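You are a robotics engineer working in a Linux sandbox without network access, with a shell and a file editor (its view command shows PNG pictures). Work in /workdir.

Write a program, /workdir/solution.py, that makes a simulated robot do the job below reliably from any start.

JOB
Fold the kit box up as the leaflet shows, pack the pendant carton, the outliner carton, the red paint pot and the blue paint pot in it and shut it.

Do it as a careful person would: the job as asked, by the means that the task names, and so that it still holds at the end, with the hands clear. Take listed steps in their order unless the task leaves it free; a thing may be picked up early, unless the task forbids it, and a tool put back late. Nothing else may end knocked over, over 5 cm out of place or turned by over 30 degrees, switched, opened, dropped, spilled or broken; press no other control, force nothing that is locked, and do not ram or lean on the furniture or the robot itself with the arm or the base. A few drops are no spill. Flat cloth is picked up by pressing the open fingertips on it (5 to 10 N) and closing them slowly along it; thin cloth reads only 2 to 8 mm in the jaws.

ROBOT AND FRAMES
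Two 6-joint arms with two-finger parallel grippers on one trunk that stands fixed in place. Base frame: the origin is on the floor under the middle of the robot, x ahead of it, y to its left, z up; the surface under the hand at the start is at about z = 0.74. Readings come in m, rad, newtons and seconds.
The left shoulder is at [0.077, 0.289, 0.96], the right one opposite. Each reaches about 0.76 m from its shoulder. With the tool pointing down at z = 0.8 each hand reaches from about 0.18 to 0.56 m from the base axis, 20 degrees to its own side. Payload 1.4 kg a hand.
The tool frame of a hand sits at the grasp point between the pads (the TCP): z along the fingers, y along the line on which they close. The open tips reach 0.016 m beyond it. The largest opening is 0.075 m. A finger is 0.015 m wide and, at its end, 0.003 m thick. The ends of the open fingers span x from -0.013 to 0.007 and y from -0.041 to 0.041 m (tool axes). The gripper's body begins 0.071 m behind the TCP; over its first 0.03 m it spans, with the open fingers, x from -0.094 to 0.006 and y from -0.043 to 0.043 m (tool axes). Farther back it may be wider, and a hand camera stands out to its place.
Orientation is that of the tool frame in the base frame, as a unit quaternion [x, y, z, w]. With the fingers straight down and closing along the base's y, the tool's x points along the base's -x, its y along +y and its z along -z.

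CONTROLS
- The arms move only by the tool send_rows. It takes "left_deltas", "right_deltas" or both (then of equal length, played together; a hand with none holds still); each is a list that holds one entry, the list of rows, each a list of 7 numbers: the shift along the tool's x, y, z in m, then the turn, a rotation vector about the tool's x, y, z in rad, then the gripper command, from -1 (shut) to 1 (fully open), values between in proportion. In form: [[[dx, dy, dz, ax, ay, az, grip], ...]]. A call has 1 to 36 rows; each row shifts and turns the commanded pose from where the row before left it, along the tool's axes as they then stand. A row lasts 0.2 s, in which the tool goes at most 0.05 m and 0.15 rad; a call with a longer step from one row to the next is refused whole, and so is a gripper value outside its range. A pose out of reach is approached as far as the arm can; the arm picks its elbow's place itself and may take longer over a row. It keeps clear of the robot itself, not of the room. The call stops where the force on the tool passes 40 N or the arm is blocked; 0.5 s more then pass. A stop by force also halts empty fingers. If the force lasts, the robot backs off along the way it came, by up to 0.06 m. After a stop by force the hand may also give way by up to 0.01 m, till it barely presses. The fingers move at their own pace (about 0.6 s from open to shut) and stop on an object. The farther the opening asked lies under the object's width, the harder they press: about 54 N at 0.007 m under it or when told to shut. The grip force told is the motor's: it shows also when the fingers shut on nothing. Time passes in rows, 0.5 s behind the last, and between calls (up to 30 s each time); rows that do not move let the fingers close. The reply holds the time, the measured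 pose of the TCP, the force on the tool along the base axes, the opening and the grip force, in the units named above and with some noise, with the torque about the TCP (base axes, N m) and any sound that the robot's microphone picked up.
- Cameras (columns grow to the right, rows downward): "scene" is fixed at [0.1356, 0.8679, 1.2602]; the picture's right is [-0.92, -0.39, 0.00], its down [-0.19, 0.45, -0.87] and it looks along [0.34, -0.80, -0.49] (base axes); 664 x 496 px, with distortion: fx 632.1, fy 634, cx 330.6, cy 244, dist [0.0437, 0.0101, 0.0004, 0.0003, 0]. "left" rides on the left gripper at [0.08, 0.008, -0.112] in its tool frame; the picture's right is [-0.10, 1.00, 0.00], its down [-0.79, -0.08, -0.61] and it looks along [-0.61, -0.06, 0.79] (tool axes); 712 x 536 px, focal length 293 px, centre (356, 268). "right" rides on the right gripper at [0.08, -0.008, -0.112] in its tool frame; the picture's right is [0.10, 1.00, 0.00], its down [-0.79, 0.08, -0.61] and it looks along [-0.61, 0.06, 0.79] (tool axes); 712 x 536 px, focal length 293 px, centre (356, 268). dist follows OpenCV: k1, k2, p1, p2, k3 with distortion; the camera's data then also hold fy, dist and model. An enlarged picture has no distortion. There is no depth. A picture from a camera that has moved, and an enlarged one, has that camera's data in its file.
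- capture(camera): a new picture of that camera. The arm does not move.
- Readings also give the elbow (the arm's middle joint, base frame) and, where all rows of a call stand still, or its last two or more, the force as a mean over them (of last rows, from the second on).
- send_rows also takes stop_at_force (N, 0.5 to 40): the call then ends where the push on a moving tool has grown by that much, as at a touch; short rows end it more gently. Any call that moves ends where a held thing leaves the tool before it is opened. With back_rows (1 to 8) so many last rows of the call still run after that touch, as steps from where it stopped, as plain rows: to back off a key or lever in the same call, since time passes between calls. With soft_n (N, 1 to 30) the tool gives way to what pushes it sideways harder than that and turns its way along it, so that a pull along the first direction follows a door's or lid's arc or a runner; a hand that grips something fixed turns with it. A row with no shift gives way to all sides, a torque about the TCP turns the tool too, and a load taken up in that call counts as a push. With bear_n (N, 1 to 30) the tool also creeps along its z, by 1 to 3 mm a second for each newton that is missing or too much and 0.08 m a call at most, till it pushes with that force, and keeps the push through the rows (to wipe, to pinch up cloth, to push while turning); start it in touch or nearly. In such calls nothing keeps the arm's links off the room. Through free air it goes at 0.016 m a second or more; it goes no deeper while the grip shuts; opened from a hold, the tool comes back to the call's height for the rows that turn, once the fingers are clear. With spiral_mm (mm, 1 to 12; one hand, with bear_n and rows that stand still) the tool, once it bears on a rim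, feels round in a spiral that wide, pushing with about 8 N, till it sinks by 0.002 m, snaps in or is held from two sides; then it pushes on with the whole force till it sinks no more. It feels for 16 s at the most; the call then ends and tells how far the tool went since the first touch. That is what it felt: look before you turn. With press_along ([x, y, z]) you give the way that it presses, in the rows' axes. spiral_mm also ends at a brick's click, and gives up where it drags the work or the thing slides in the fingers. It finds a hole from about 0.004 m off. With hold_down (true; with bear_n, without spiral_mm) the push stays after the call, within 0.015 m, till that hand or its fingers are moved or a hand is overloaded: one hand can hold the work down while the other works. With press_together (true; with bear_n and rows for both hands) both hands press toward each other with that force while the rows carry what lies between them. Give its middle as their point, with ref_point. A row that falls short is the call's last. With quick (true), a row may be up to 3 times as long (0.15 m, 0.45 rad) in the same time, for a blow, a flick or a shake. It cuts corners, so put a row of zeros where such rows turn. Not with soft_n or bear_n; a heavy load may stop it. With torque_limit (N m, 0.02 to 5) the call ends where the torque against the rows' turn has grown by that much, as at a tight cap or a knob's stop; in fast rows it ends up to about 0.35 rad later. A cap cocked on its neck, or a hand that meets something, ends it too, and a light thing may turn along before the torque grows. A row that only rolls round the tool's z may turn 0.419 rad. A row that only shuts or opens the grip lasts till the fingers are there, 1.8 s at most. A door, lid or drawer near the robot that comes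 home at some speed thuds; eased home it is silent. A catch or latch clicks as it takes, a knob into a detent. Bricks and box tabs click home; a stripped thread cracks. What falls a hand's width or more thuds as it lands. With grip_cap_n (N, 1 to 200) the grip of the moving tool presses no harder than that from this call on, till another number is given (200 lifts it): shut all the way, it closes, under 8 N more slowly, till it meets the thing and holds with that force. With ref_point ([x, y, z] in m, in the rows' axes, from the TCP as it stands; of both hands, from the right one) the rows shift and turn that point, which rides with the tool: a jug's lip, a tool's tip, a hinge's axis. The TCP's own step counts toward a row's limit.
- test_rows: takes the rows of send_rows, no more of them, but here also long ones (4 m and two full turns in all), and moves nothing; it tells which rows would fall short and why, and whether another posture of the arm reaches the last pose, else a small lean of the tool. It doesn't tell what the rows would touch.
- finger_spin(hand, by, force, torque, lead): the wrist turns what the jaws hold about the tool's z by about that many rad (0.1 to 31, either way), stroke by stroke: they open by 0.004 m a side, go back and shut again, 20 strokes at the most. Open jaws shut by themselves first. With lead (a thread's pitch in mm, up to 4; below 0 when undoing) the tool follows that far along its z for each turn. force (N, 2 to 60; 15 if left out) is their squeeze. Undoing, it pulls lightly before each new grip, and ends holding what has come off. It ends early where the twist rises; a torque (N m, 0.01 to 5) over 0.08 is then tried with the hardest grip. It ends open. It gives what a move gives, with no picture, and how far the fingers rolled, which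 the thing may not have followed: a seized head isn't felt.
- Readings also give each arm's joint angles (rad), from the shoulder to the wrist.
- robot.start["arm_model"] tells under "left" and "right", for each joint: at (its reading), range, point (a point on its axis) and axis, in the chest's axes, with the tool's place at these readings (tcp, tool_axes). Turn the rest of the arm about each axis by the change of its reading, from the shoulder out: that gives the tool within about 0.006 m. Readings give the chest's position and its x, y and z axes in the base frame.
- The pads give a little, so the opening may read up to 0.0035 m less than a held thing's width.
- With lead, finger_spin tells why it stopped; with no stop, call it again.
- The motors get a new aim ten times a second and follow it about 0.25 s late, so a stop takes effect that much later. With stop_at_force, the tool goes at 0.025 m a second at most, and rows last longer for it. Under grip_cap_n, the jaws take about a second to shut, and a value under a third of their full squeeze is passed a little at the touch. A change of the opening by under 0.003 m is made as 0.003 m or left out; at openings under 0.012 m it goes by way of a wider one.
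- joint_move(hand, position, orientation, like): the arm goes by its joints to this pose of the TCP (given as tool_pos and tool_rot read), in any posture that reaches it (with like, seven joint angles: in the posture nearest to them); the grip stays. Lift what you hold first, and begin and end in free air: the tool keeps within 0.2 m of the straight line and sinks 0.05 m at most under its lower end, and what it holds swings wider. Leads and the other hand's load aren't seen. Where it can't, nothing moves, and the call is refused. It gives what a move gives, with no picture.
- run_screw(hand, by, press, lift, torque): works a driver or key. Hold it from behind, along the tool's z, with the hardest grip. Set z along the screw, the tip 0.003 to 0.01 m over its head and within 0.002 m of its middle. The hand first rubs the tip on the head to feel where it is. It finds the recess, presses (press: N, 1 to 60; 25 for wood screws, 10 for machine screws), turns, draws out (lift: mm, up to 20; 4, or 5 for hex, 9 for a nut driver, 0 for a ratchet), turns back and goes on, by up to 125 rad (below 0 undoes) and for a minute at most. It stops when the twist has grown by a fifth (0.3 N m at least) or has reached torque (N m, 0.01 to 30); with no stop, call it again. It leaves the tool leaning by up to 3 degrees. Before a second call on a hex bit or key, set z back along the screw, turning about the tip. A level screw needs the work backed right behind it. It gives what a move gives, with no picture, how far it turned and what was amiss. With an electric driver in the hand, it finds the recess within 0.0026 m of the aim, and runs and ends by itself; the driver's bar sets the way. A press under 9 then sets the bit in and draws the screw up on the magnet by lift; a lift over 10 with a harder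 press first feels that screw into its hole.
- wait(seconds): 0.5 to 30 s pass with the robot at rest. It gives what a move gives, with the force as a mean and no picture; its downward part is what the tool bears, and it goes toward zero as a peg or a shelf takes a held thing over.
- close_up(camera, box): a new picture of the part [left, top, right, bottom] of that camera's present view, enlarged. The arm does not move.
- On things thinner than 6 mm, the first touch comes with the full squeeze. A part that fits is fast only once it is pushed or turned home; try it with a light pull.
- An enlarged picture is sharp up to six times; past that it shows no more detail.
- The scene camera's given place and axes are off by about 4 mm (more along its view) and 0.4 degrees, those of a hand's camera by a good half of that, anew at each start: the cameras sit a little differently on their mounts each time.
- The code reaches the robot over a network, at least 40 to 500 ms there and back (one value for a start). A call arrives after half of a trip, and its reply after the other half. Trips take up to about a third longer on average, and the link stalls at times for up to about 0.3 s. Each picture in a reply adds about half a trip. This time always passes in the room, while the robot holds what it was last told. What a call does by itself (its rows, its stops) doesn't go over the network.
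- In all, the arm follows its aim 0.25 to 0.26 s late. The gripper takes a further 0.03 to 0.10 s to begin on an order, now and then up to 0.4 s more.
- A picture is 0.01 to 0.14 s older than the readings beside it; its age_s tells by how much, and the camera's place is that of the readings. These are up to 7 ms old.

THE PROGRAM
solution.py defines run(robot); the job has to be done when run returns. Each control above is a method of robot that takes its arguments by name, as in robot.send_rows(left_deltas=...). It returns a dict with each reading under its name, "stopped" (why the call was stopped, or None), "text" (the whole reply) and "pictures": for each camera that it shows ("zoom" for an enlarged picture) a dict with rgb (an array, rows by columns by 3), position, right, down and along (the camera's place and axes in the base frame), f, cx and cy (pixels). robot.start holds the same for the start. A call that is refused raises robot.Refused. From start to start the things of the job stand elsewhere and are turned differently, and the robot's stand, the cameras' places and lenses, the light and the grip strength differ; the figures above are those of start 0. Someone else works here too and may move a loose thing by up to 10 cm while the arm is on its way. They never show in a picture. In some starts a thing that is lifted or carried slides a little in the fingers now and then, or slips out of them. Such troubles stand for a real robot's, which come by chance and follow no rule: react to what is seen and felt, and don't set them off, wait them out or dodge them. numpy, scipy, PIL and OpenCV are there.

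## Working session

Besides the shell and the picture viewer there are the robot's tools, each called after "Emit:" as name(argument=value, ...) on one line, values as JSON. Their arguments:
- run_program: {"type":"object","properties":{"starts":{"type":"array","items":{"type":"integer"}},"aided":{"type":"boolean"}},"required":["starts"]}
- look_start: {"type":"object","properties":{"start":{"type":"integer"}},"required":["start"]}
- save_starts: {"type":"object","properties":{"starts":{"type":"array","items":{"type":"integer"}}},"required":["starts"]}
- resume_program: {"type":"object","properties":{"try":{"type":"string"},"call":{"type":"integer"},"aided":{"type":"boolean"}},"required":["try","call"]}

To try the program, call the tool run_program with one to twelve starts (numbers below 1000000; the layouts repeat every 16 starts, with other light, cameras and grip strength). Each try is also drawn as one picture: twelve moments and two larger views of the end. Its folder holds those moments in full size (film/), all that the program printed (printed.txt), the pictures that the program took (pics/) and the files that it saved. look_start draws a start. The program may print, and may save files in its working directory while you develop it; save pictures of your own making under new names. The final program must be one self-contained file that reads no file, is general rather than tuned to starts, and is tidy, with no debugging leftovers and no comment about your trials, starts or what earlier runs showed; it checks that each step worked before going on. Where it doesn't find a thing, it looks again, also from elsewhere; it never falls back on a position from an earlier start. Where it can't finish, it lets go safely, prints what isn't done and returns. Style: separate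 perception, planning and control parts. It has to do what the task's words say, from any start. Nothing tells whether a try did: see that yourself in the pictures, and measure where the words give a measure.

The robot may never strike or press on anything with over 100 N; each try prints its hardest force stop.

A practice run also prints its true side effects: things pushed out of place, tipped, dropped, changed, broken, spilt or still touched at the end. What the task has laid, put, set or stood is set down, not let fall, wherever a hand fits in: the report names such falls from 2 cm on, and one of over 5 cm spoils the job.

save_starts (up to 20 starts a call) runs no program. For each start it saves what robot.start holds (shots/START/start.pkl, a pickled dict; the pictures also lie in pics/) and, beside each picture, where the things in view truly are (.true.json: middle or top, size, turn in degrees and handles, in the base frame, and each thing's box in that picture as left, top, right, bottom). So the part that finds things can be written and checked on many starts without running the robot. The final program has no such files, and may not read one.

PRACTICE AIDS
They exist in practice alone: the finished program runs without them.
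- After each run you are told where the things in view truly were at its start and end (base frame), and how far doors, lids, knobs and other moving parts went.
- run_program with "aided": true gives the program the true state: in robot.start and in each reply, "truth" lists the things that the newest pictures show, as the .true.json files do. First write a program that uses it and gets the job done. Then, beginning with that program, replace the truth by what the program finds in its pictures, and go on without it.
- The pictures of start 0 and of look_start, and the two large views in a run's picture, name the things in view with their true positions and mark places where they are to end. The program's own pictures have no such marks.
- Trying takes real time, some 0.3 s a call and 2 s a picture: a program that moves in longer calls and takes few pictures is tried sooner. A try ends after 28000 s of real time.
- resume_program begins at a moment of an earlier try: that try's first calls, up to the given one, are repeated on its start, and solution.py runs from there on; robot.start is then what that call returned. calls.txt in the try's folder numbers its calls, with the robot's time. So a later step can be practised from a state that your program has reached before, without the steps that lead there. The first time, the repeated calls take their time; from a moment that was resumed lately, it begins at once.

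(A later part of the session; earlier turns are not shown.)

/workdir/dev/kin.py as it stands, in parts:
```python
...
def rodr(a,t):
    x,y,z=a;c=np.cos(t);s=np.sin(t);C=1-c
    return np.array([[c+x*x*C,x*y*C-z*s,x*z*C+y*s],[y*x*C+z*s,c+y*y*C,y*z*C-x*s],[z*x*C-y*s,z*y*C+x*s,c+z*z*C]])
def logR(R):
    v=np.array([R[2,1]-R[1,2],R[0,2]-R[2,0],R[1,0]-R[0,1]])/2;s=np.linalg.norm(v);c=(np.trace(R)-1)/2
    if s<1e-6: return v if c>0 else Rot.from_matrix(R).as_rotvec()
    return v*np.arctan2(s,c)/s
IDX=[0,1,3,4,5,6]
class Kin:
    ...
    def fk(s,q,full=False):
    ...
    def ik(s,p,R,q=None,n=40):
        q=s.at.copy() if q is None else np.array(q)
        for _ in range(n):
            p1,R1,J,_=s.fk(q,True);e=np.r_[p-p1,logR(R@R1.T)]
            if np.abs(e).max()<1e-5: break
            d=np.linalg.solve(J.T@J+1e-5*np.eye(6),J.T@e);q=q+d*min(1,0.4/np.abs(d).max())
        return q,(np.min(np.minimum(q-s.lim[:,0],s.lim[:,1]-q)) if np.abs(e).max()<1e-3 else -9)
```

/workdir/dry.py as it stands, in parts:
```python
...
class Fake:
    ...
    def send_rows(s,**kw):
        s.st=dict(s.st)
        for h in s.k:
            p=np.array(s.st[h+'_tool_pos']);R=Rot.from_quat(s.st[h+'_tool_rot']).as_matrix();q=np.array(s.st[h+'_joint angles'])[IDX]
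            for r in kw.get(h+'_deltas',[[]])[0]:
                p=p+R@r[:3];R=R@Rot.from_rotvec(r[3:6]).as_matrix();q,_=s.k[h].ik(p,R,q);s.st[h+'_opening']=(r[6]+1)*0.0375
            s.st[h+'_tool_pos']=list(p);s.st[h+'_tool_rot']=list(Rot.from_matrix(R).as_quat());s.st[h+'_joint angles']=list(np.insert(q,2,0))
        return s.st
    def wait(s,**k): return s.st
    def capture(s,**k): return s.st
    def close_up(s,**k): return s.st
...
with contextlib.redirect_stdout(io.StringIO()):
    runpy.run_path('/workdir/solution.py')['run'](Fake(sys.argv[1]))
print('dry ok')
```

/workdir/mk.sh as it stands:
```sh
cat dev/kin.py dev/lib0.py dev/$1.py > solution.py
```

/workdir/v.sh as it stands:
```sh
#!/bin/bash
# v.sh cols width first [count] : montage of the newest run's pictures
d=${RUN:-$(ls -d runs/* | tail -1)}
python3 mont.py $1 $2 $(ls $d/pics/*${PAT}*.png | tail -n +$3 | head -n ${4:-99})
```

View /tmp/m.png

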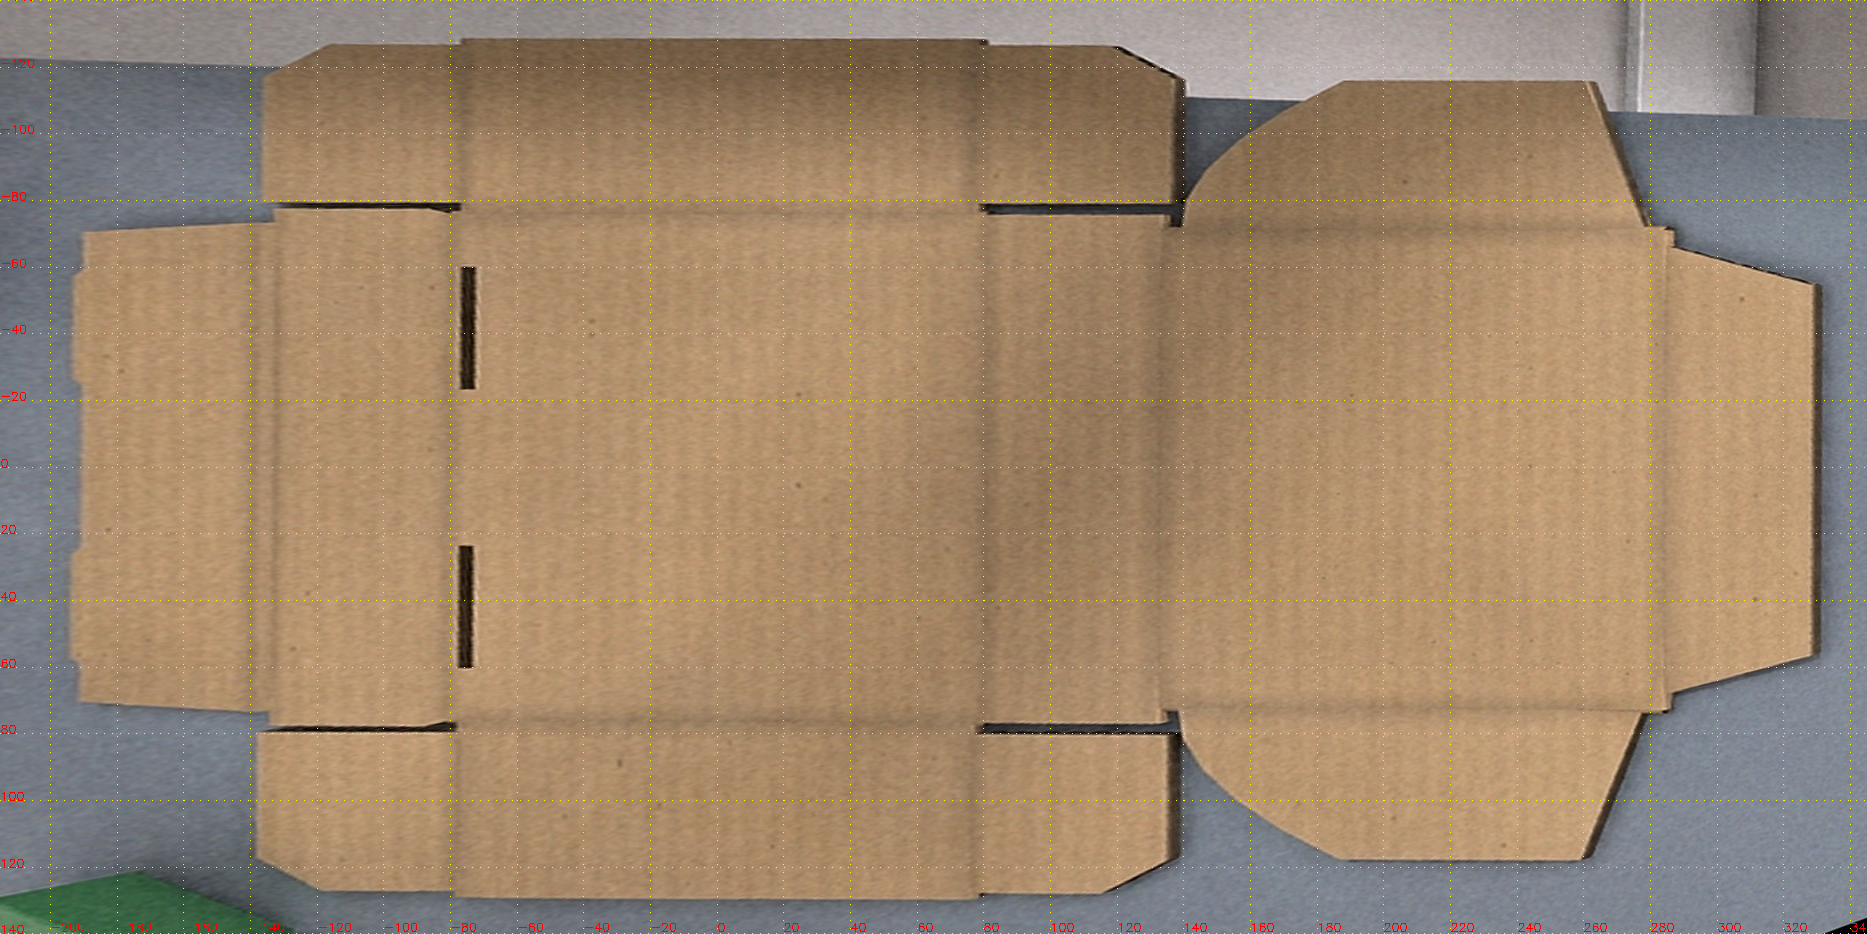

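```bash
cd /workdir; cat > dev/model.py <<'E'
import numpy as np, cv2
THICK=3.0
def mirror(poly): return [(-x,y) for x,y in poly[::-1]]
def sym(half): return half+mirror(half)
def make_panels():
    P={'base':(None,(0,0),(1,0),sym([(76.5,-81.5),(76.5,81.5)])),
       'front':('base',(0,-81.5),(-1,0),sym([(77.5,-134.5),(77.5,-81.5)])),
       'top':('front',(0,-134.5),(-1,0),sym([(73.5,-141.3),(73.5,-134.5)])),
       'inner':('top',(0,-141.3),(-1,0),sym([(24,-191),(25.5,-194),(58,-194),(59.5,-191),(70.5,-191),(73.5,-141.3)])),
       'back':('base',(0,81.5),(1,0),sym([(76.5,81.5),(76.5,134.5)])),
       'lid':('back',(0,134.5),(1,0),sym([(72.3,134.5),(72.3,288)])),
       'flap':('lid',(0,288),(1,0),sym([(67,288),(56,331)]))}
    ear=[(79.7,78.2),(127.7,78.2),(127.7,119),(118,137),(79.7,137)]
    for s,k in((1,'+'),(-1,'-')):
        m=(lambda p:p) if s>0 else mirror
        P['side'+k]=('base',(76.5*s,0),(0,-s),m([(76.5,-78.2),(129.5,-78.2),(129.5,78.2),(76.5,78.2)]))
        P['bear'+k]=('side'+k,(0,78.2),(1,0),m(ear))
        P['fear'+k]=('side'+k,(0,-78.2),(-1,0),m([(x,-y) for x,y in ear[::-1]]))
        P['wing'+k]=('lid',(72*s,0),(0,-s),m([(72,138.5),(81,140),(90,146),(99,156),(108,170),(117,189),(117,262),(72,279)]))
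    return P
PANELS=make_panels()
def frames(ang):
    "flat coordinates (mm, z from the card's mid-plane) -> box frame (mm, z from the table)"
    T={}
    for n,(par,piv,ax,poly) in PANELS.items():
        if par is None: T[n]=(np.eye(3),np.array([0,0,THICK/2]));continue
        R=rodr(np.array([*ax,0.]),np.radians(ang.get(n,0)));p=np.array([*piv,0.]);Rp,tp=T[par]
        T[n]=(Rp@R,Rp@(p-R@p)+tp)
    return T
def inside(poly,x,y):
    poly=np.asarray(poly,float);a=poly;b=np.roll(poly,-1,0)
    x=x[:,None];y=y[:,None]
    with np.errstate(divide='ignore',invalid='ignore'):
        c=((a[:,1]>y)!=(b[:,1]>y))&(x<(b[:,0]-a[:,0])*(y-a[:,1])/(b[:,1]-a[:,1])+a[:,0])
    return c.sum(1)%2==1
def outline_samples(step=4.):
    P=[];N=[];W=[]
    for n,(_,_,_,poly) in PANELS.items():
        a=np.array(poly,float);b=np.roll(a,-1,0)
        for p,q in zip(a,b):
            L=np.linalg.norm(q-p);k=int(L/step)
            if k<1: continue
            t=(q-p)/L
            for u in (np.arange(k)+.5)/k: P.append(p+(q-p)*u);N.append([t[1],-t[0]]);W.append(n)
    P=np.array(P);N=np.array(N);W=np.array(W);keep=np.ones(len(P),bool)
    for d in(1.5,4,7):
        Q=P+d*N
        for n,v in PANELS.items(): keep&=~inside(v[3],Q[:,0],Q[:,1])
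    return P[keep],N[keep],W[keep]
OUT=outline_samples()
def cardness(rgb):
    f=cv2.GaussianBlur(rgb.astype(np.float32),(0,0),0.8)
    r,g,b=f[...,0],f[...,1],f[...,2]
    return (r-b)/(r+b+12),f.mean(-1)
def sample(im,uv):
    return cv2.remap(im,uv[...,0].astype(np.float32),uv[...,1].astype(np.float32),cv2.INTER_LINEAR,borderValue=np.nan)
def fit_flat(pic,Rc,tc,verbose=False):
    "Rc,tc: box mm -> camera"
    c,lum=cardness(pic['rgb']);f=pic['f'];cc=np.array([pic['cx'],pic['cy']])
    P,N,_=OUT;R0,t0=Rc,tc;x=np.zeros(6)
    def pr(X): return X[:,:2]/X[:,2:]*f+cc
    for rad in(40,30,20,14,10,6,4,3,3):
        eye=-Rc.T@tc;z=np.where(((eye[:2]-P)*N).sum(1)>0,0.3,3.)
        X=np.c_[P,z]@Rc.T+tc;ok=X[:,2]>30;X=X[ok]
        T=np.c_[-N[:,1],N[:,0],0*z][ok]@Rc.T;uv=pr(X);t=pr(X+T)-uv;t/=np.linalg.norm(t,axis=1)[:,None]
        n=np.c_[-t[:,1],t[:,0]];n*=np.sign(((pr(X+np.c_[N,0*z][ok]@Rc.T)-uv)*n).sum(1))[:,None]
        s=np.arange(-rad-3,rad+3.1,0.5);U=uv[:,None]+s[None,:,None]*n[:,None]
        C=sample(c,U);Lm=sample(lum,U)
        G=np.nan_to_num(C[:,:-6]-C[:,6:],nan=-1)
        good=(C[:,:-6]>0.08)&(np.nan_to_num(Lm[:,6:])>0.5*np.nanmedian(lum[c>0.15]))
        G=np.where(good,G,0);ss=s[3:-3]
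        j=np.argmax(G*np.exp(-0.5*(ss/rad)**2),1);i=np.arange(len(j));g=G[i,j]
        jj=np.clip(j[:,None]+np.arange(-3,4),0,len(ss)-1);ww=np.maximum(G[i[:,None],jj]-0.5*g[:,None],0)+1e-9
        d=(ss[jj]*ww).sum(1)/ww.sum(1);m=g>0.1
        X=X[m];n=n[m];d=d[m]
        a=np.c_[n*f/X[:,2:],-(n*X[:,:2]).sum(1)*f/X[:,2]**2]
        J=np.c_[np.cross(X,a),a];w=np.ones(len(d));dx=np.zeros(6)
        pw=np.array([1/.05]*3+[1/10.]*3)**2*(max(rad/3,1))**2*3
        for _ in range(6):
            w=1/(1+((d-J@dx)/(rad/5))**2)
            H=J.T@(J*w[:,None])+np.diag(pw);dx=np.linalg.solve(H,J.T@(w*d)-pw*x)
        x+=dx;dR=Rot.from_rotvec(dx[:3]).as_matrix();Rc=dR@Rc;tc=dR@tc+dx[3:]
    r=d-J@dx
    return Rc,tc,dict(n=int((np.abs(r)<1).sum()),tot=len(r),rms=np.sqrt((w*r*r).sum()/w.sum()),H=H,X=(X-(tc-dx[3:]))@Rc,uv=pr(X)+n*d[:,None],nrm=n,w=w)
def draw(pic,Rc,tc,ang={}):
    im=pic['rgb'].copy()
    for n,(R,t) in frames(ang).items():
        X=(np.c_[PANELS[n][3],np.full(len(PANELS[n][3]),1.5)]@R.T+t)@Rc.T+tc
        for a,b in zip(X,np.roll(X,-1,0)):
            if min(a[2],b[2])>20:
                u,v=[tuple(((p[:2]/p[2]*pic['f']+[pic['cx'],pic['cy']])*16).astype(int).tolist()) for p in(a,b)]
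                cv2.line(im,u,v,(0,255,0),1,cv2.LINE_AA,4)
    return im
E
cat > /tmp/a.py <<'E'
import sys,glob,pickle
exec(open('dev/kin.py').read());exec(open('dev/model.py').read())
np.set_printoptions(precision=1,suppress=True,linewidth=200)
ims=[];out={}
for d,n in (('runs/009_start9',9),('runs/009_start18',2)):
  S=pickle.load(open(d+'/data.pkl','rb'))['shots'];out[n]=[]
  for i,s in enumerate(S):
    t=s['truth'].get('kit box')
    if t is None: continue
    a=np.radians({9:1.75,2:6.1}[n]);Rb=rodr([0,0,1],a);tb=np.array([*t['centre'][:2],0.74])*1000
    p=s['pic'];C=np.array([p['right'],p['down'],p['along']]);C=Rot.from_matrix(C).as_matrix();pos=np.array(p['position'])*1000
    Rc,tc,info=fit_flat(p,C@Rb,C@(tb-pos))
    Ct=Rc@Rb.T;post=tb-Ct.T@tc
    h=s['cam'];tcp=np.array(s['read'][h+'_tool_pos'])*1000
    dR=Ct.T@C;e=post+dR@(tcp-pos)-tcp
    out[n].append((h,s['read'],e,logR(dR),info))
    if n==9 and i%2==0: print(n,i,h[0],info['n'],info['tot'],round(info['rms'],2),'tcp',e,'rot',np.degrees(logR(dR)),tcp)
    if n==9 and i%7==0: ims.append(cv2.resize(draw(p,Rc,tc),(475,357)))
pickle.dump(out,open('/tmp/cal.pkl','wb'))
cv2.imwrite('/tmp/m.png',np.vstack([np.hstack(ims[:4]),np.hstack(ims[4:8])])[...,::-1])
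E
python3 /tmp/a.py
```

```text
9 0 l 141 145 0.2 tcp [ 0.6 -0.1 -5.7] rot [ 3.4  1.2 -2.5] [359.7 235.4 810.5]
9 2 l 203 232 0.34 tcp [ 3.1  0.2 -4.3] rot [ 3.7 -0.3 -3.3] [315.1 184.8 818.2]
9 4 l 153 156 0.24 tcp [ 4.1 -5.  -5.9] rot [ 3.3 -0.6 -2. ] [454.1 169.3 849.6]
9 6 l 165 167 0.16 tcp [ 5.2  3.2 -5.4] rot [ 2.6 -1.6 -2.2] [257.9 108.1 839.3]
9 8 l 262 271 0.23 tcp [ 3.4 -0.9 -9.4] rot [ 3.6 -0.7 -2.4] [283.9 195.2 864.1]
9 10 l 173 206 0.34 tcp [ 6.6  5.4 -7.5] rot [ 2.3 -1.3 -3. ] [313.2 -52.9 866.3]
9 12 l 162 163 0.24 tcp [ 3.5 -0.5 -4.3] rot [ 2.8 -1.4 -2. ] [450.9  79.1 861. ]
9 14 l 118 119 0.18 tcp [ 3.7  0.2 -3.3] rot [ 3.5 -1.4 -3. ] [433.9 -33.7 886.9]
9 16 l 248 278 0.36 tcp [ 3.7  3.2 -7.2] rot [ 3.1 -1.  -3.9] [272.7 142.9 828. ]
9 18 l 117 118 0.2 tcp [ 3.2  1.4 -3.8] rot [ 3.8 -1.2 -1.8] [469.5  27.5 829.5]
9 20 l 235 250 0.41 tcp [ 2.1 -2.5 -3. ] rot [ 3.1  0.1 -3.1] [378.5 198.2 866.8]
9 22 l 109 109 0.27 tcp [ 6.1  4.4 -5.8] rot [ 2.7 -0.7 -4.1] [355.9  53.6 769.7]
9 24 l 95 95 0.26 tcp [ 6.3  4.1 -3.9] rot [ 2.6 -0.8 -4.1] [357.   53.  758.1]
9 26 l 95 95 0.26 tcp [ 6.9  3.8 -6.1] rot [ 2.5 -0.7 -4.1] [356.8  53.5 760.5]
9 28 l 123 124 0.23 tcp [ 6.9  3.8 -2.3] rot [ 3.5 -1.5 -2.1] [353.6  59.4 760.6]
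9 30 l 120 123 0.2 tcp [ 6.7  4.3 -2.1] rot [ 3.5 -1.5 -2.1] [353.9  59.2 760.6]
9 32 r 296 318 0.3 tcp [ 0.9 -0.   3.9] rot [ 0.5 -1.7  0.1] [ 459.1 -188.9  876.9]
9 34 r 212 242 0.33 tcp [-0.2  5.8  2.3] rot [ 0.7 -1.4  0.4] [ 365.2 -180.7  817.3]
9 36 r 235 259 0.29 tcp [-0.5 -0.2  4.7] rot [ 0.1 -1.5  0.8] [292.2 -74.8 807.8]
9 38 r 218 242 0.3 tcp [-0.1  3.2  3.8] rot [ 0.5 -2.2  0.4] [ 304.1 -237.   873.1]
9 40 r 130 154 0.35 tcp [-3.4  3.6  2.4] rot [ 0.3 -0.8  0.6] [404.5 -88.  802.5]
9 42 r 164 183 0.28 tcp [-1.4  1.   5.1] rot [ 0.3 -1.2  0.7] [ 321.8 -178.6  788.9]
9 44 r 107 107 0.19 tcp [2.1 3.6 4.1] rot [ 0.3 -1.5  0.1] [ 440.4 -164.2  859.9]
9 46 r 276 281 0.21 tcp [-2.4 -0.6  1.3] rot [ 0.1 -1.7  1.2] [249.  -14.9 858.2]
9 48 r 245 254 0.24 tcp [-1.2 -0.9  1. ] rot [-0.1 -1.8  1. ] [258.4 -13.1 802.4]
9 50 r 260 271 0.27 tcp [-1.7  1.9  0.2] rot [ 0.1 -0.6  1.4] [270.9 -63.5 793.7]
9 52 r 147 149 0.21 tcp [-3.2  2.3  2. ] rot [-0.  -1.   0.8] [ 334.3 -160.3  800.4]
9 54 r 117 119 0.28 tcp [ 2.6  0.7 -1.3] rot [ 0.4 -1.3  0.5] [356.7  18.5 771.2]
9 56 r 105 108 0.29 tcp [ 3.4 -0.3 -0.3] rot [ 0.5 -1.3  0.4] [357.   19.8 760.5]
9 58 r 105 106 0.28 tcp [ 3.7  0.2 -2.2] rot [ 0.6 -1.3  0.3] [356.5  19.4 761.9]
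9 60 r 159 173 0.24 tcp [ 1.2 -1.5  3.3] rot [ 0.5 -1.2  0.7] [355.1  12.4 760. ]
9 62 r 163 174 0.25 tcp [ 0.5 -1.2  3.6] rot [ 0.5 -1.3  0.5] [360.5  18.6 759.7]
```

View /tmp/m.png

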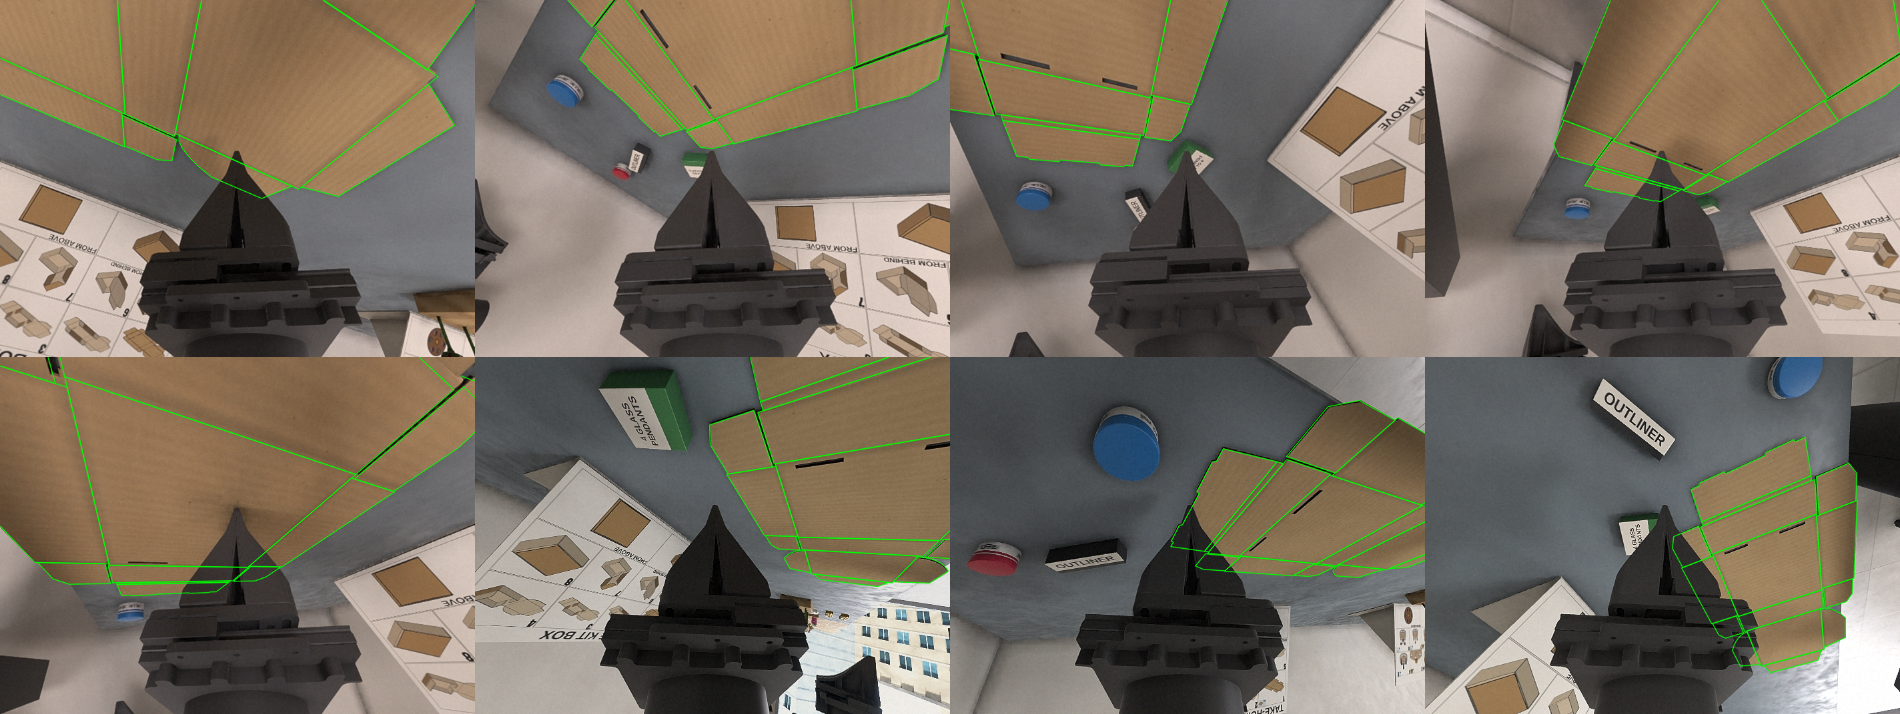

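```bash
cd /workdir; cat > /tmp/b.py <<'E'
import sys,glob,pickle
exec(open('dev/kin.py').read());exec(open('dev/model.py').read())
np.set_printoptions(precision=2,suppress=True,linewidth=200)
out=pickle.load(open('/tmp/cal.pkl','rb'))
for n in (9,2):
  st=pickle.load(open(f'shots/{n}/start.pkl','rb'))
  for h in('left','right'):
    K=Kin(st,h);rows=[]
    for hh,r,e,rot,info in out[n]:
        if hh!=h or r[h+'_tool_pos'][2]<0.78 or info['n']<100: continue
        q=np.array(r[h+'_joint angles'])[IDX];p,R,J,pt=K.fk(q,True)
        ax=J[3:].T
        # gravity torque features
        ms=[(pt[1]+pt[2])/2,(pt[2]+pt[3])/2,pt[4],p+R@[-.044,0,-.1]];mm=[1.2,1.0,0.6,0.9]
        g=np.zeros(6)
        for j in range(6):
            for k,(c,m) in enumerate(zip(ms,mm)):
                if k+1>=j or k==3: g[j]+=ax[j]@np.cross(c-pt[j],[0,0,-9.8*m])
        Jt=np.block([[R,np.zeros((3,3))],[np.zeros((3,3)),R]])
        Jb=np.block([[np.eye(3),np.cross(np.eye(3),p-[.35,0,.74]).T],[np.zeros((3,3)),np.eye(3)]])
        rows.append((np.r_[e/1000,rot],J,J*g,Jt,Jb,J*(q-K.at),J*np.sign(g),g))
    W=np.array([1000]*3+[200]*3)
    y=np.concatenate([r[0]*W for r in rows])
    def fit(parts,name):
        X=np.vstack([np.hstack([r[i][:,sl]*s for i,sl,s in parts])*W[:,None] for r in rows])
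        k=np.linalg.solve(X.T@X+np.eye(X.shape[1])*1.0,X.T@y);res=(y-X@k).reshape(-1,6)
        print(n,h,name,'res mm',res[:,:3].std(0),'deg',np.degrees(res[:,3:].std(0)/200));
        return k
    al=slice(0,6)
    fit([(3,al,.02)],'tool')
    k=fit([(1,al,.03),(3,slice(0,3),.002),(3,slice(3,6),.005),(4,slice(0,2),.001),(4,slice(5,6),.005)],'joint');print('    ',np.degrees(k[:6]*.03),k[6:9]*2,np.degrees(k[9:12]*.005))
    k=fit([(1,al,.03),(3,slice(0,3),.002),(3,slice(3,6),.005),(4,slice(0,2),.001),(4,slice(5,6),.005),(2,al,.01)],'joint+grav');print('    ',np.degrees(k[:6]*.03),k[6:9]*2,np.degrees(k[9:12]*.005),k[15:]*10)
    k=fit([(1,al,.03),(3,slice(0,3),.002),(3,slice(3,6),.005),(4,slice(0,2),.001),(4,slice(5,6),.005),(2,al,.01),(6,al,.005)],'joint+grav+backlash');print('    ',np.degrees(k[:6]*.03),k[6:9]*2,np.degrees(k[9:12]*.005),k[15:21]*10,np.degrees(k[21:]*.005))
    k=fit([(1,al,.03),(3,slice(0,3),.002),(3,slice(3,6),.005),(4,slice(0,2),.001),(4,slice(5,6),.005),(2,al,.01),(5,al,.01)],'joint+grav+gain');print('    ',np.degrees(k[:6]*.03),k[6:9]*2,np.degrees(k[9:12]*.005),k[15:21]*10,k[21:])
    k=fit([(1,al,.03),(3,slice(0,3),.005),(3,slice(3,6),.03),(4,slice(0,3),.005),(4,slice(3,6),.02),(2,al,.01)],'all');print('    ',np.degrees(k[:6]*.03),k[6:9]*5,np.degrees(k[9:12]*.03),k[12:15]*5,np.degrees(k[15:18]*.02),k[18:]*10)
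E
python3 /tmp/b.py
```

```text
9 left tool res mm [2.39 3.63 1.93] deg [0.39 1.37 0.45]
9 left joint res mm [1.18 2.45 1.01] deg [0.19 0.29 0.39]
     [ 0.39 -0.01  0.95  0.5   2.5  -3.08] [-2.86 -1.74  1.1 ] [ 0.07 -0.22  0.11]
9 left joint+grav res mm [1.15 2.4  1.  ] deg [0.18 0.29 0.39]
     [ 0.38 -0.29  0.92  0.49  2.43 -3.09] [-2.89 -1.66  1.86] [ 0.04 -0.22  0.11] [ 0.    0.27  0.19  3.49 13.31 -0.03]
9 left joint+grav+backlash res mm [1.12 2.39 1.  ] deg [0.2  0.28 0.37]
     [ 0.37 -0.33  0.91  0.51  2.4  -3.1 ] [-2.8  -1.66  2.03] [ 0.04 -0.22  0.11] [ 0.    0.31  0.09  3.95  7.57 -0.01] [ 0.   -0.01  0.03  0.01  0.09 -0.12]
9 left joint+grav+gain res mm [1.15 1.66 1.04] deg [0.26 0.29 0.4 ]
     [ 0.19  1.17  0.46  0.53  2.45 -3.06] [-2.6  -1.23  0.86] [ 0.1  -0.21  0.1 ] [ 0.   -1.27 -0.88  5.26  7.69  0.  ] [-2.41  0.37 -0.19  0.22 -1.33 -0.28]
9 left all res mm [1.02 1.71 1.04] deg [0.21 0.29 0.38]
     [ 0.08 -0.76  1.75  1.15  2.03 -1.53] [-2.82 -0.35 -0.9 ] [ 0.04 -0.26  1.56] [10.23 -8.73 -1.57] [-0.03 -0.9  -0.53] [ 0.    1.23 -1.95  2.75 15.42 -0.03]
9 right tool res mm [1.63 2.01 2.22] deg [0.44 0.36 0.49]
9 right joint res mm [1.1  1.52 2.02] deg [0.33 0.34 0.38]
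     [ 0.11  0.02  0.98 -1.87 -0.26 -0.99] [-1.96  0.68 -5.45] [ 0.31 -0.53 -0.04]
9 right joint+grav res mm [1.11 1.51 1.94] deg [0.26 0.31 0.39]
     [ 0.12 -0.46  1.44 -1.88 -0.22 -1.05] [-1.89  0.64 -3.7 ] [ 0.26 -0.54 -0.04] [ 0.    0.64 -2.68 13.69  4.27 -0.02]
9 right joint+grav+backlash res mm [1.1  1.46 1.94] deg [0.27 0.31 0.37]
     [ 0.11 -0.49  1.4  -1.9  -0.2  -0.9 ] [-1.78  0.74 -3.58] [ 0.23 -0.54 -0.04] [ 0.    0.69 -2.7  13.48 -2.8  -0.02] [ 0.   -0.01  0.04  0.07  0.09 -0.2 ]
9 right joint+grav+gain res mm [1.1  1.37 1.9 ] deg [0.27 0.3  0.39]
     [ 0.25  0.35  1.36 -2.03 -0.23 -1.06] [-1.64  0.61 -4.31] [ 0.26 -0.52 -0.04] [ 0.   -1.25 -2.58 14.24  1.26 -0.02] [-0.39  0.95 -0.27 -0.06 -0.28 -0.61]
9 right all res mm [0.86 1.21 1.02] deg [0.2  0.29 0.27]
     [-0.24  0.53  1.19 -1.61 -0.81 -0.46] [-2.32 -0.63 -5.84] [-0.11 -0.35 -0.4 ] [1.75 2.   3.21] [-0.18 -1.64 -0.16] [ 0.    1.04 -2.91 10.49 15.2  -0.01]
2 left tool res mm [6.61 6.11 3.06] deg [1.7  1.57 0.81]
2 left joint res mm [1.33 2.82 1.87] deg [0.27 0.22 0.33]
     [-1.16  0.36  0.67  3.66  1.34  1.73] [-4.36  0.27  1.56] [ 0.14  0.13 -0.05]
2 left joint+grav res mm [1.1  2.83 1.78] deg [0.27 0.23 0.33]
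     [-1.18  0.59 -0.87  3.52  1.23  1.61] [-4.51  0.46  2.44] [ 0.11  0.11 -0.05] [ 0.   -0.5   4.61  9.34 11.9   0.02]
2 left joint+grav+backlash res mm [1.08 2.82 1.78] deg [0.27 0.23 0.33]
     [-1.18  0.55 -0.84  3.43  1.21  1.63] [-4.48  0.47  2.52] [ 0.11  0.11 -0.05] [ 0.   -0.48  4.59  9.54 10.    0.01] [ 0.    0.02 -0.02  0.1   0.03  0.05]
2 left joint+grav+gain res mm [1.28 1.97 1.88] deg [0.33 0.25 0.39]
     [-1.46  2.3  -1.52  3.6   1.28  1.63] [-4.19  0.92  1.41] [ 0.18  0.12 -0.06] [ 0.   -2.32  3.8  10.53  8.15 -0.01] [-2.67  0.56 -0.15  0.2  -1.27 -0.32]
2 left all res mm [0.92 1.73 1.05] deg [0.21 0.23 0.34]
     [-1.48 -0.04  0.56  4.42  0.4   0.99] [-4.31  0.03 -1.66] [ 0.13  0.1  -0.99] [17.07 -9.47 -2.95] [ 0.23 -1.46 -1.52] [ 0.    0.71  0.97  7.16 14.96  0.01]
2 right tool res mm [3.32 3.32 2.04] deg [0.67 0.8  0.49]
2 right joint res mm [1.3  1.92 1.48] deg [0.23 0.46 0.28]
     [-0.75  0.48  0.32  1.71  0.53  1.66] [-1.31  0.4   5.23] [-0.02  0.04  0.04]
2 right joint+grav res mm [1.25 1.92 1.41] deg [0.17 0.36 0.29]
     [-0.76  0.42 -0.21  1.66  0.5   1.57] [-1.34  0.36  6.83] [-0.03  0.03  0.04] [ 0.   -0.12  0.89 13.67  9.81 -0.01]
2 right joint+grav+backlash res mm [1.22 1.92 1.39] deg [0.19 0.35 0.29]
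     [-0.75  0.36 -0.17  1.71  0.48  1.57] [-1.22  0.27  6.92] [-0.01  0.04  0.04] [ 0.   -0.07  0.78 14.66  3.48 -0.  ] [ 0.    0.01 -0.   -0.08  0.08 -0.03]
2 right joint+grav+gain res mm [1.03 1.44 1.38] deg [0.21 0.34 0.34]
     [-0.07  2.51  0.13  1.12  0.47  1.69] [-0.93  0.28  4.81] [-0.01  0.04  0.04] [ 0.   -3.98 -0.2  15.43  3.14  0.02] [-1.3   1.16 -1.07 -0.26 -0.66 -0.75]
2 right all res mm [1.07 1.35 1.07] deg [0.16 0.36 0.25]
     [-0.87 -0.99  0.72  2.49  0.23  0.91] [-1.12  0.61  4.2 ] [-0.27  0.19  0.86] [ 8.22  5.29 -4.91] [-0.13 -0.83  0.47] [ 0.    1.82 -2.17 14.44 16.72 -0.02]
```

```bash
cd /workdir; python3 - <<'E'
import pickle,numpy as np
from scipy.spatial.transform import Rotation as Rot
np.set_printoptions(precision=4,suppress=True,linewidth=200)
for n in (0,1,5,9):
    st=pickle.load(open(f'shots/{n}/start.pkl','rb'))
    for h in('left','right'):
        m=st['arm_model'][h];R=np.array(m['tool_axes']).T;p=np.array(m['tcp'])+[0,0,.96];c=st['pictures'][h]
        print(n,h,R.T@(c['position']-p),R.T@c['right'],R.T@c['along'])
E
```

```text
0 left [ 0.0797  0.0061 -0.1123] [-0.0977  0.9952  0.0002] [-0.6088 -0.0598  0.7911]
0 right [ 0.08   -0.0089 -0.1126] [0.0973 0.9953 0.0003] [-0.6088  0.0591  0.7911]
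1 left [ 0.08    0.0066 -0.1126] [-0.0972  0.9952 -0.0004] [-0.6099 -0.0593  0.7903]
1 right [ 0.08   -0.0083 -0.1125] [ 0.0976  0.9953 -0.0004] [-0.6101  0.0601  0.7901]
5 left [ 0.0805  0.0082 -0.1122] [-0.0971  0.9953 -0.0009] [-0.6093 -0.0588  0.7908]
5 right [ 0.0801 -0.0071 -0.1124] [ 0.0977  0.9952 -0.0008] [-0.6093  0.0604  0.7908]
9 left [ 0.078   0.0075 -0.1126] [-0.0975  0.9952 -0.0009] [-0.609 -0.059  0.791]
9 right [ 0.0789 -0.0082 -0.1123] [ 0.0975  0.9952 -0.0008] [-0.6089  0.0602  0.791 ]
```

```bash
cd /workdir; cat > dev/lib1.py <<'E'
import pickle, time
np.set_printoptions(precision=1,suppress=True,linewidth=200)
def A(*x): return np.array(x,float)
def Rz(d): return rodr((0,0,1),np.radians(d))
def Ry(d): return rodr((0,1,0),np.radians(d))
def Rx(d): return rodr((1,0,0),np.radians(d))
def expR(v):
    a=np.linalg.norm(v);return np.eye(3) if a<1e-12 else rodr(v/a,a)
DOWN=np.diag([-1.,1,-1])
def ori(yaw,lx=0,ly=0): return expR(np.radians([-ly,lx,0]))@Rz(yaw)@DOWN
KP=A(80,80,80,10,10,10);TIP=A(0,0,0.0155)
CALSIG=np.r_[np.radians([1,1,1,2.5,2.5,2.5]),[.002]*3,[.003,.003,.004],[.005]*3,[.002,.002,.002],[.01,.01,.004]]
class Arm:
    def __init__(s,start,h):
        s.h=h;s.kin=Kin(start,h);s.th=np.zeros(len(CALSIG));s.band=A(.006,.017,.016,.011,.012,.012)
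        s.q=s.kin.at.copy();s.qc=s.q.copy();s.qt=s.q.copy();s.dir=np.zeros(6);s.F=np.zeros(3);s.tip=TIP
        s.g=float(np.clip(2*start[h+'_opening']/0.075-1,-1,1));s.trim=np.zeros(6)
        c=start['pictures'][h];s.mR=s.kin.R0.T@camR(c).T;s.mp=s.kin.R0.T@(c['position']-s.kin.p0)
    def true(s,q,th=None):
        th=s.th if th is None else th
        p,R,J,pt=s.kin.fk(q,True)
        g=np.einsum('ij,ij->i',J[3:].T,np.cross(p+R@[-.044,0,-.1]-pt,[0,0,-9.]))
        p,R=s.kin.fk(q+th[:6]+g*A(0,0,0,.012,.012,0))
        p=p+R@th[6:9];B=expR(th[18:21]);c=A(.35,0,.74)
        return B@(p-c)+c+th[15:18],B@R
    def cam(s,q,th=None):
        th=s.th if th is None else th
        p,R=s.true(q,th);return p+R@(s.mp+th[9:12]*0),R@expR(th[12:15])@s.mR
    def solve(s,p,R,q):
        q=np.array(q)
        for _ in range(4):
            p1,R1=s.true(q);p0,R0=s.kin.fk(q)
            if np.linalg.norm(p-p1)<1e-4 and np.linalg.norm(logR(R@R1.T))<1e-3: break
            q,m=s.kin.ik(p+p0-p1,R@R1.T@R0,q)
        return q
    def tippose(s,q=None):
        p,R=s.true(s.q if q is None else q);return p+R@s.tip,R
    def force(s):
        "estimate of the force that the tip exerts"
        p,R,J,_=s.kin.fk(s.q,True);Jt=J[:3]+np.cross(J[3:].T,R@s.tip).T
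        tau=KP*(s.qc-s.q-s.band*s.dir);w=1/(KP*s.band)
        return np.linalg.lstsq(Jt.T*w[:,None],tau*w,rcond=None)[0]
def camR(c): return Rot.from_matrix(np.array([c['right'],c['down'],c['along']])).as_matrix()
class W:
    def __init__(s,p=None,R=None,g=None,F=(0,0,0),v=None,tip=None,n=0): s.p,s.R,s.g,s.F,s.v,s.tip,s.n=p,R,g,np.array(F,float),v,tip,n
class Bot:
    def __init__(s,robot,start=None):
        s.r=robot;s.last=robot.start;start=start or robot.start;s.log=[];s.shots=[];s.truth={}
        s.arm={h:Arm(start,h) for h in('left','right')};s.scene=start['pictures']['scene'];s.views=[]
    def rows(s,h,way,v):
        a=s.arm[h];out=[];q=a.qt;F=a.F;g=a.g;d=a.dir.copy();anchor=q.copy()
        for w in way:
            if w.tip is not None: a.tip=np.array(w.tip)
            p,R=a.tippose(q)
            p1=p if w.p is None else w.p;R1=R if w.R is None else w.R;g=g if w.g is None else w.g;vv=w.v or v
            r=logR(R.T@R1);n=max(1,w.n,int(np.ceil(max(np.linalg.norm(p1-p)/vv,np.linalg.norm(r)/min(0.11,vv*8),np.linalg.norm(w.F-F)/2.5)-1e-3)))
            for i in range(1,n+1):
                Ri=R@expR(r*i/n);q=a.solve(p+(p1-p)*i/n-Ri@a.tip,Ri,q)
                pp,RR,J,_=a.kin.fk(q,True);Jt=J[:3]+np.cross(J[3:].T,RR@a.tip).T
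                if np.linalg.norm(a.tippose(q)[0]-(p+(p1-p)*i/n))>1e-3: s.save();raise RuntimeError(f'unreach {h} {p1*1000} {np.degrees(q)}')
                mv=q-anchor;d=np.clip(d+mv/0.002,-1,1);anchor=q.copy()
                qc=q+0.85*a.band*d+Jt.T@(F+(w.F-F)*i/n)/KP+a.trim
                if np.min(np.minimum(qc-a.kin.lim[:,0],a.kin.lim[:,1]-qc))<0.02 or qc[2]<0.35: s.save();raise RuntimeError(f'limit {h} {p1*1000} {np.degrees(qc)}')
                out.append((qc,g,q,d.copy(),F+(w.F-F)*i/n))
            F=w.F
        return out
    def go(s,v=0.025,hold=1,opts={},**ways):
        D={h:s.rows(h,x,v) for h,x in ways.items()}
        n=max(len(d) for d in D.values())+hold
        for d in D.values(): d+=[d[-1]]*(n-len(d))
        s.play(D,opts)
    def play(s,D,opts={}):
        seq=[];cur={h:s.arm[h].qc for h in D}
        for i in range(len(next(iter(D.values())))):
            k=1
            for h in D:
                (p,R),(p1,R1)=s.arm[h].kin.fk(cur[h]),s.arm[h].kin.fk(D[h][i][0])
                k=max(k,int(max(np.linalg.norm(p1-p)/0.048,np.linalg.norm(logR(R.T@R1))/0.145))+1)
            for j in range(1,k+1): seq.append({h:(cur[h]+(D[h][i][0]-cur[h])*j/k,)+D[h][i][1:] for h in D})
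            cur={h:D[h][i][0] for h in D}
        for i in range(0,len(seq),36):
            kw={}
            for h in D:
                a=s.arm[h];rows=[];p,R=a.kin.fk(a.qc)
                for x in seq[i:i+36]:
                    a.qc,a.g,a.qt,a.dir,a.F=x[h];p1,R1=a.kin.fk(a.qc)
                    rows.append([*map(float,R.T@(p1-p)),*map(float,logR(R.T@R1)),float(a.g)]);p,R=p1,R1
                kw[h+'_deltas']=[rows]
            s.take(s.r.send_rows(**kw,**opts))
            if s.last['stopped']: print('STOP',s.last['stopped']);s.save();raise RuntimeError('stop')
    def take(s,r):
        s.last=r
        for h,a in s.arm.items(): a.q=np.array(r[h+'_joint angles'])[IDX]
        s.log.append(({h:(a.qc,a.qt,a.dir,a.F) for h,a in s.arm.items()},{k:v for k,v in r.items() if k not in('pictures','truth','text')}))
        for k in r:
            if not k.startswith(('left_','right_','chest','left joints','right joints')) and k not in('stopped','text','time_s','truth','pictures'): print('  !',len(s.log),k,r[k])
    def cap(s,c,box=None):
        r=s.r.capture(camera=c) if box is None else s.r.close_up(camera=c,box=[float(b) for b in box])
        s.truth={t['name']:t for t in r.get('truth',[])}
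        pic=list(r['pictures'].values())[0]
        if c!='scene':
            a=s.arm[c];R=camR(pic).T@a.mR.T;pic['q']=a.kin.ik(np.array(pic['position'])-R@a.mp,R,a.q)[0]
        s.shots.append(dict(cam=c,pic=pic,truth=s.truth,q={h:a.q for h,a in s.arm.items()},th={h:a.th for h,a in s.arm.items()}))
        return pic
    def zoom(s,P,half=0.12):
        cam=s.scene
        d=np.array(P)-cam['position'];z=d@np.array(cam['along'])
        u=cam['f']*(d@np.array(cam['right']))/z+cam['cx'];v=cam['f']*(d@np.array(cam['down']))/z+cam['cy'];r=half*cam['f']/z
        u=np.clip(u,r,664-r);v=np.clip(v,r*.75,496-r*.75)
        return s.cap('scene',[u-r,v-r*.747,u+r,v+r*.747])
    def angles(s):
        sh=lambda n:''.join(w[0] for w in n[8:].split()) if n[8:] not in('lid','lid flap') else n[8:]
        return ' '.join(f"{sh(n)}={t['now']:.0f}" for n,t in sorted(s.truth.items()) if 'now' in t and abs(t['now'])>1.5)
    def calibrate(s,h,B,poses):
        a=s.arm[h];obs=[]
        for w in poses:
            s.go(**{h:[w]},hold=2);pic=s.cap(h);pc,C=a.cam(pic['q'])
            Rc,tc,info=fit_flat(pic,C.T@B.R,C.T@(B.c-pc)*1000)
            if info['n']<80: continue
            C=B.R@Rc.T;obs.append((pic['q'],B.c-C@tc/1000,C))
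            def res(th):
                out=[th/CALSIG]
                for q,p,C in obs:
                    p1,C1=a.cam(q,th);out+=[(p1+C1[:,2]*.18-p-C[:,2]*.18)/.001,logR(C1@C.T)/.005]
                return np.concatenate(out)
            for _ in range(2):
                r=res(a.th);J=np.array([(res(a.th+e*1e-5)-r)/1e-5 for e in np.eye(len(a.th))]).T
                a.th=a.th-np.linalg.lstsq(J,r,rcond=None)[0]
    def save(s): pickle.dump(dict(log=s.log,shots=s.shots),open('data.pkl','wb'))
class Box:
    def __init__(s,c,yaw): s.c=A(c[0],c[1],0.74);s.R=Rz(yaw)
    def p(s,x,y,z): return s.c+s.R@A(x,y,z)/1000
    def w(s,x,y,z,R,g=None,F=(0,0,0),**k): return W(s.p(x,y,z),s.R@R,g,s.R@A(*F),**k)
    def inv(s,b,h): return s.R.T@(b.arm[h].tippose()[0]-s.c)*1000
    def frc(s,b,h): return s.R.T@b.arm[h].force()
def truebox(truth):
    T={t['name']:t for t in truth} if isinstance(truth,list) else truth
    t=T['kit box'];return Box(t['centre'],t['yaw'])
def calib(b,B):
    b.go(left=[W(A(.3,.3,.9),ori(0),-1)],right=[W(A(.3,-.3,.9),ori(0),-1)])
    for h,sg in(('left',1),('right',-1)):
        c=B.p(0,30,0)
        b.calibrate(h,B,[W(c+A(x,sg*y,z),ori(-sg*yaw,lx,sg*ly)) for x,y,z,yaw,lx,ly in[(0.02,.1,.12,0,0,10),(.1,0,.08,40,-15,20),(-.03,-.06,.08,80,0,20),(0.0,0.0,0.07,-20,10,0),(0.05,.16,.1,30,-10,10)]])
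        b.go(**{h:[W(A(.3,.25*sg,.88),ori(0))]})
E
echo 'cat dev/kin.py dev/model.py dev/lib1.py dev/$1.py > solution.py' > mk.sh
cat > dev/e4.py <<'E'
def run(robot):
    b=Bot(robot);B=truebox(robot.start['truth']);calib(b,B)
    RL=ori(0,0,20);RR=ori(30,-10,-15)
    def look(t=''):
        b.cap('right');print(t,B.inv(b,'right'),B.frc(b,'right'),b.angles())
    b.go(left=[B.w(-20,65,40,RL),B.w(-20,65,10,RL)],right=[B.w(145,-50,50,RR),B.w(145,-50,10,RR)]);look();print(B.inv(b,'left'))
    b.go(left=[B.w(-20,65,3,RL,v=.004),B.w(-20,65,3,RL,F=(0,0,-12))],right=[B.w(145,-50,0,RR,v=.004),B.w(145,-50,0,RR,F=(0,0,-2))]);look();print(B.inv(b,'left'))
    b.go(right=[B.w(135,-50,0,RR,F=(-2,0,-2)),B.w(135,-50,0,RR,F=(-5,0,-2))],v=0.004);look()
    def arc(a,r=53,f=4): return B.w(76.5+6+r*np.cos(np.radians(a)),-50,r*np.sin(np.radians(a)),RR,F=(-f*np.cos(np.radians(a))-.5,0,1 if a<30 else 0))
    for a,r in ((10,53),(25,53),(45,50),(70,45),(90,42)):
        b.go(right=[arc(a,r)],v=0.005);look(a)
    b.go(right=[B.w(130,-50,45,RR)],v=0.01);look('rel')
    robot.wait(seconds=20);look('wait')
    b.save()
E
./mk.sh e4; python3 - <<'E'
s=open('dry.py').read()
s=s.replace("runpy.run_path('/workdir/solution.py')['run'](Fake(sys.argv[1]))","G={};exec(open('/workdir/solution.py').read(),G);G['fit_flat']=lambda *a:(0,0,dict(n=0));G['run'](Fake(sys.argv[1]))")
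open('dry.py','w').write(s)
E
python3 dry.py 9 2>&1 | tail -3
```

```text
dry ok
```

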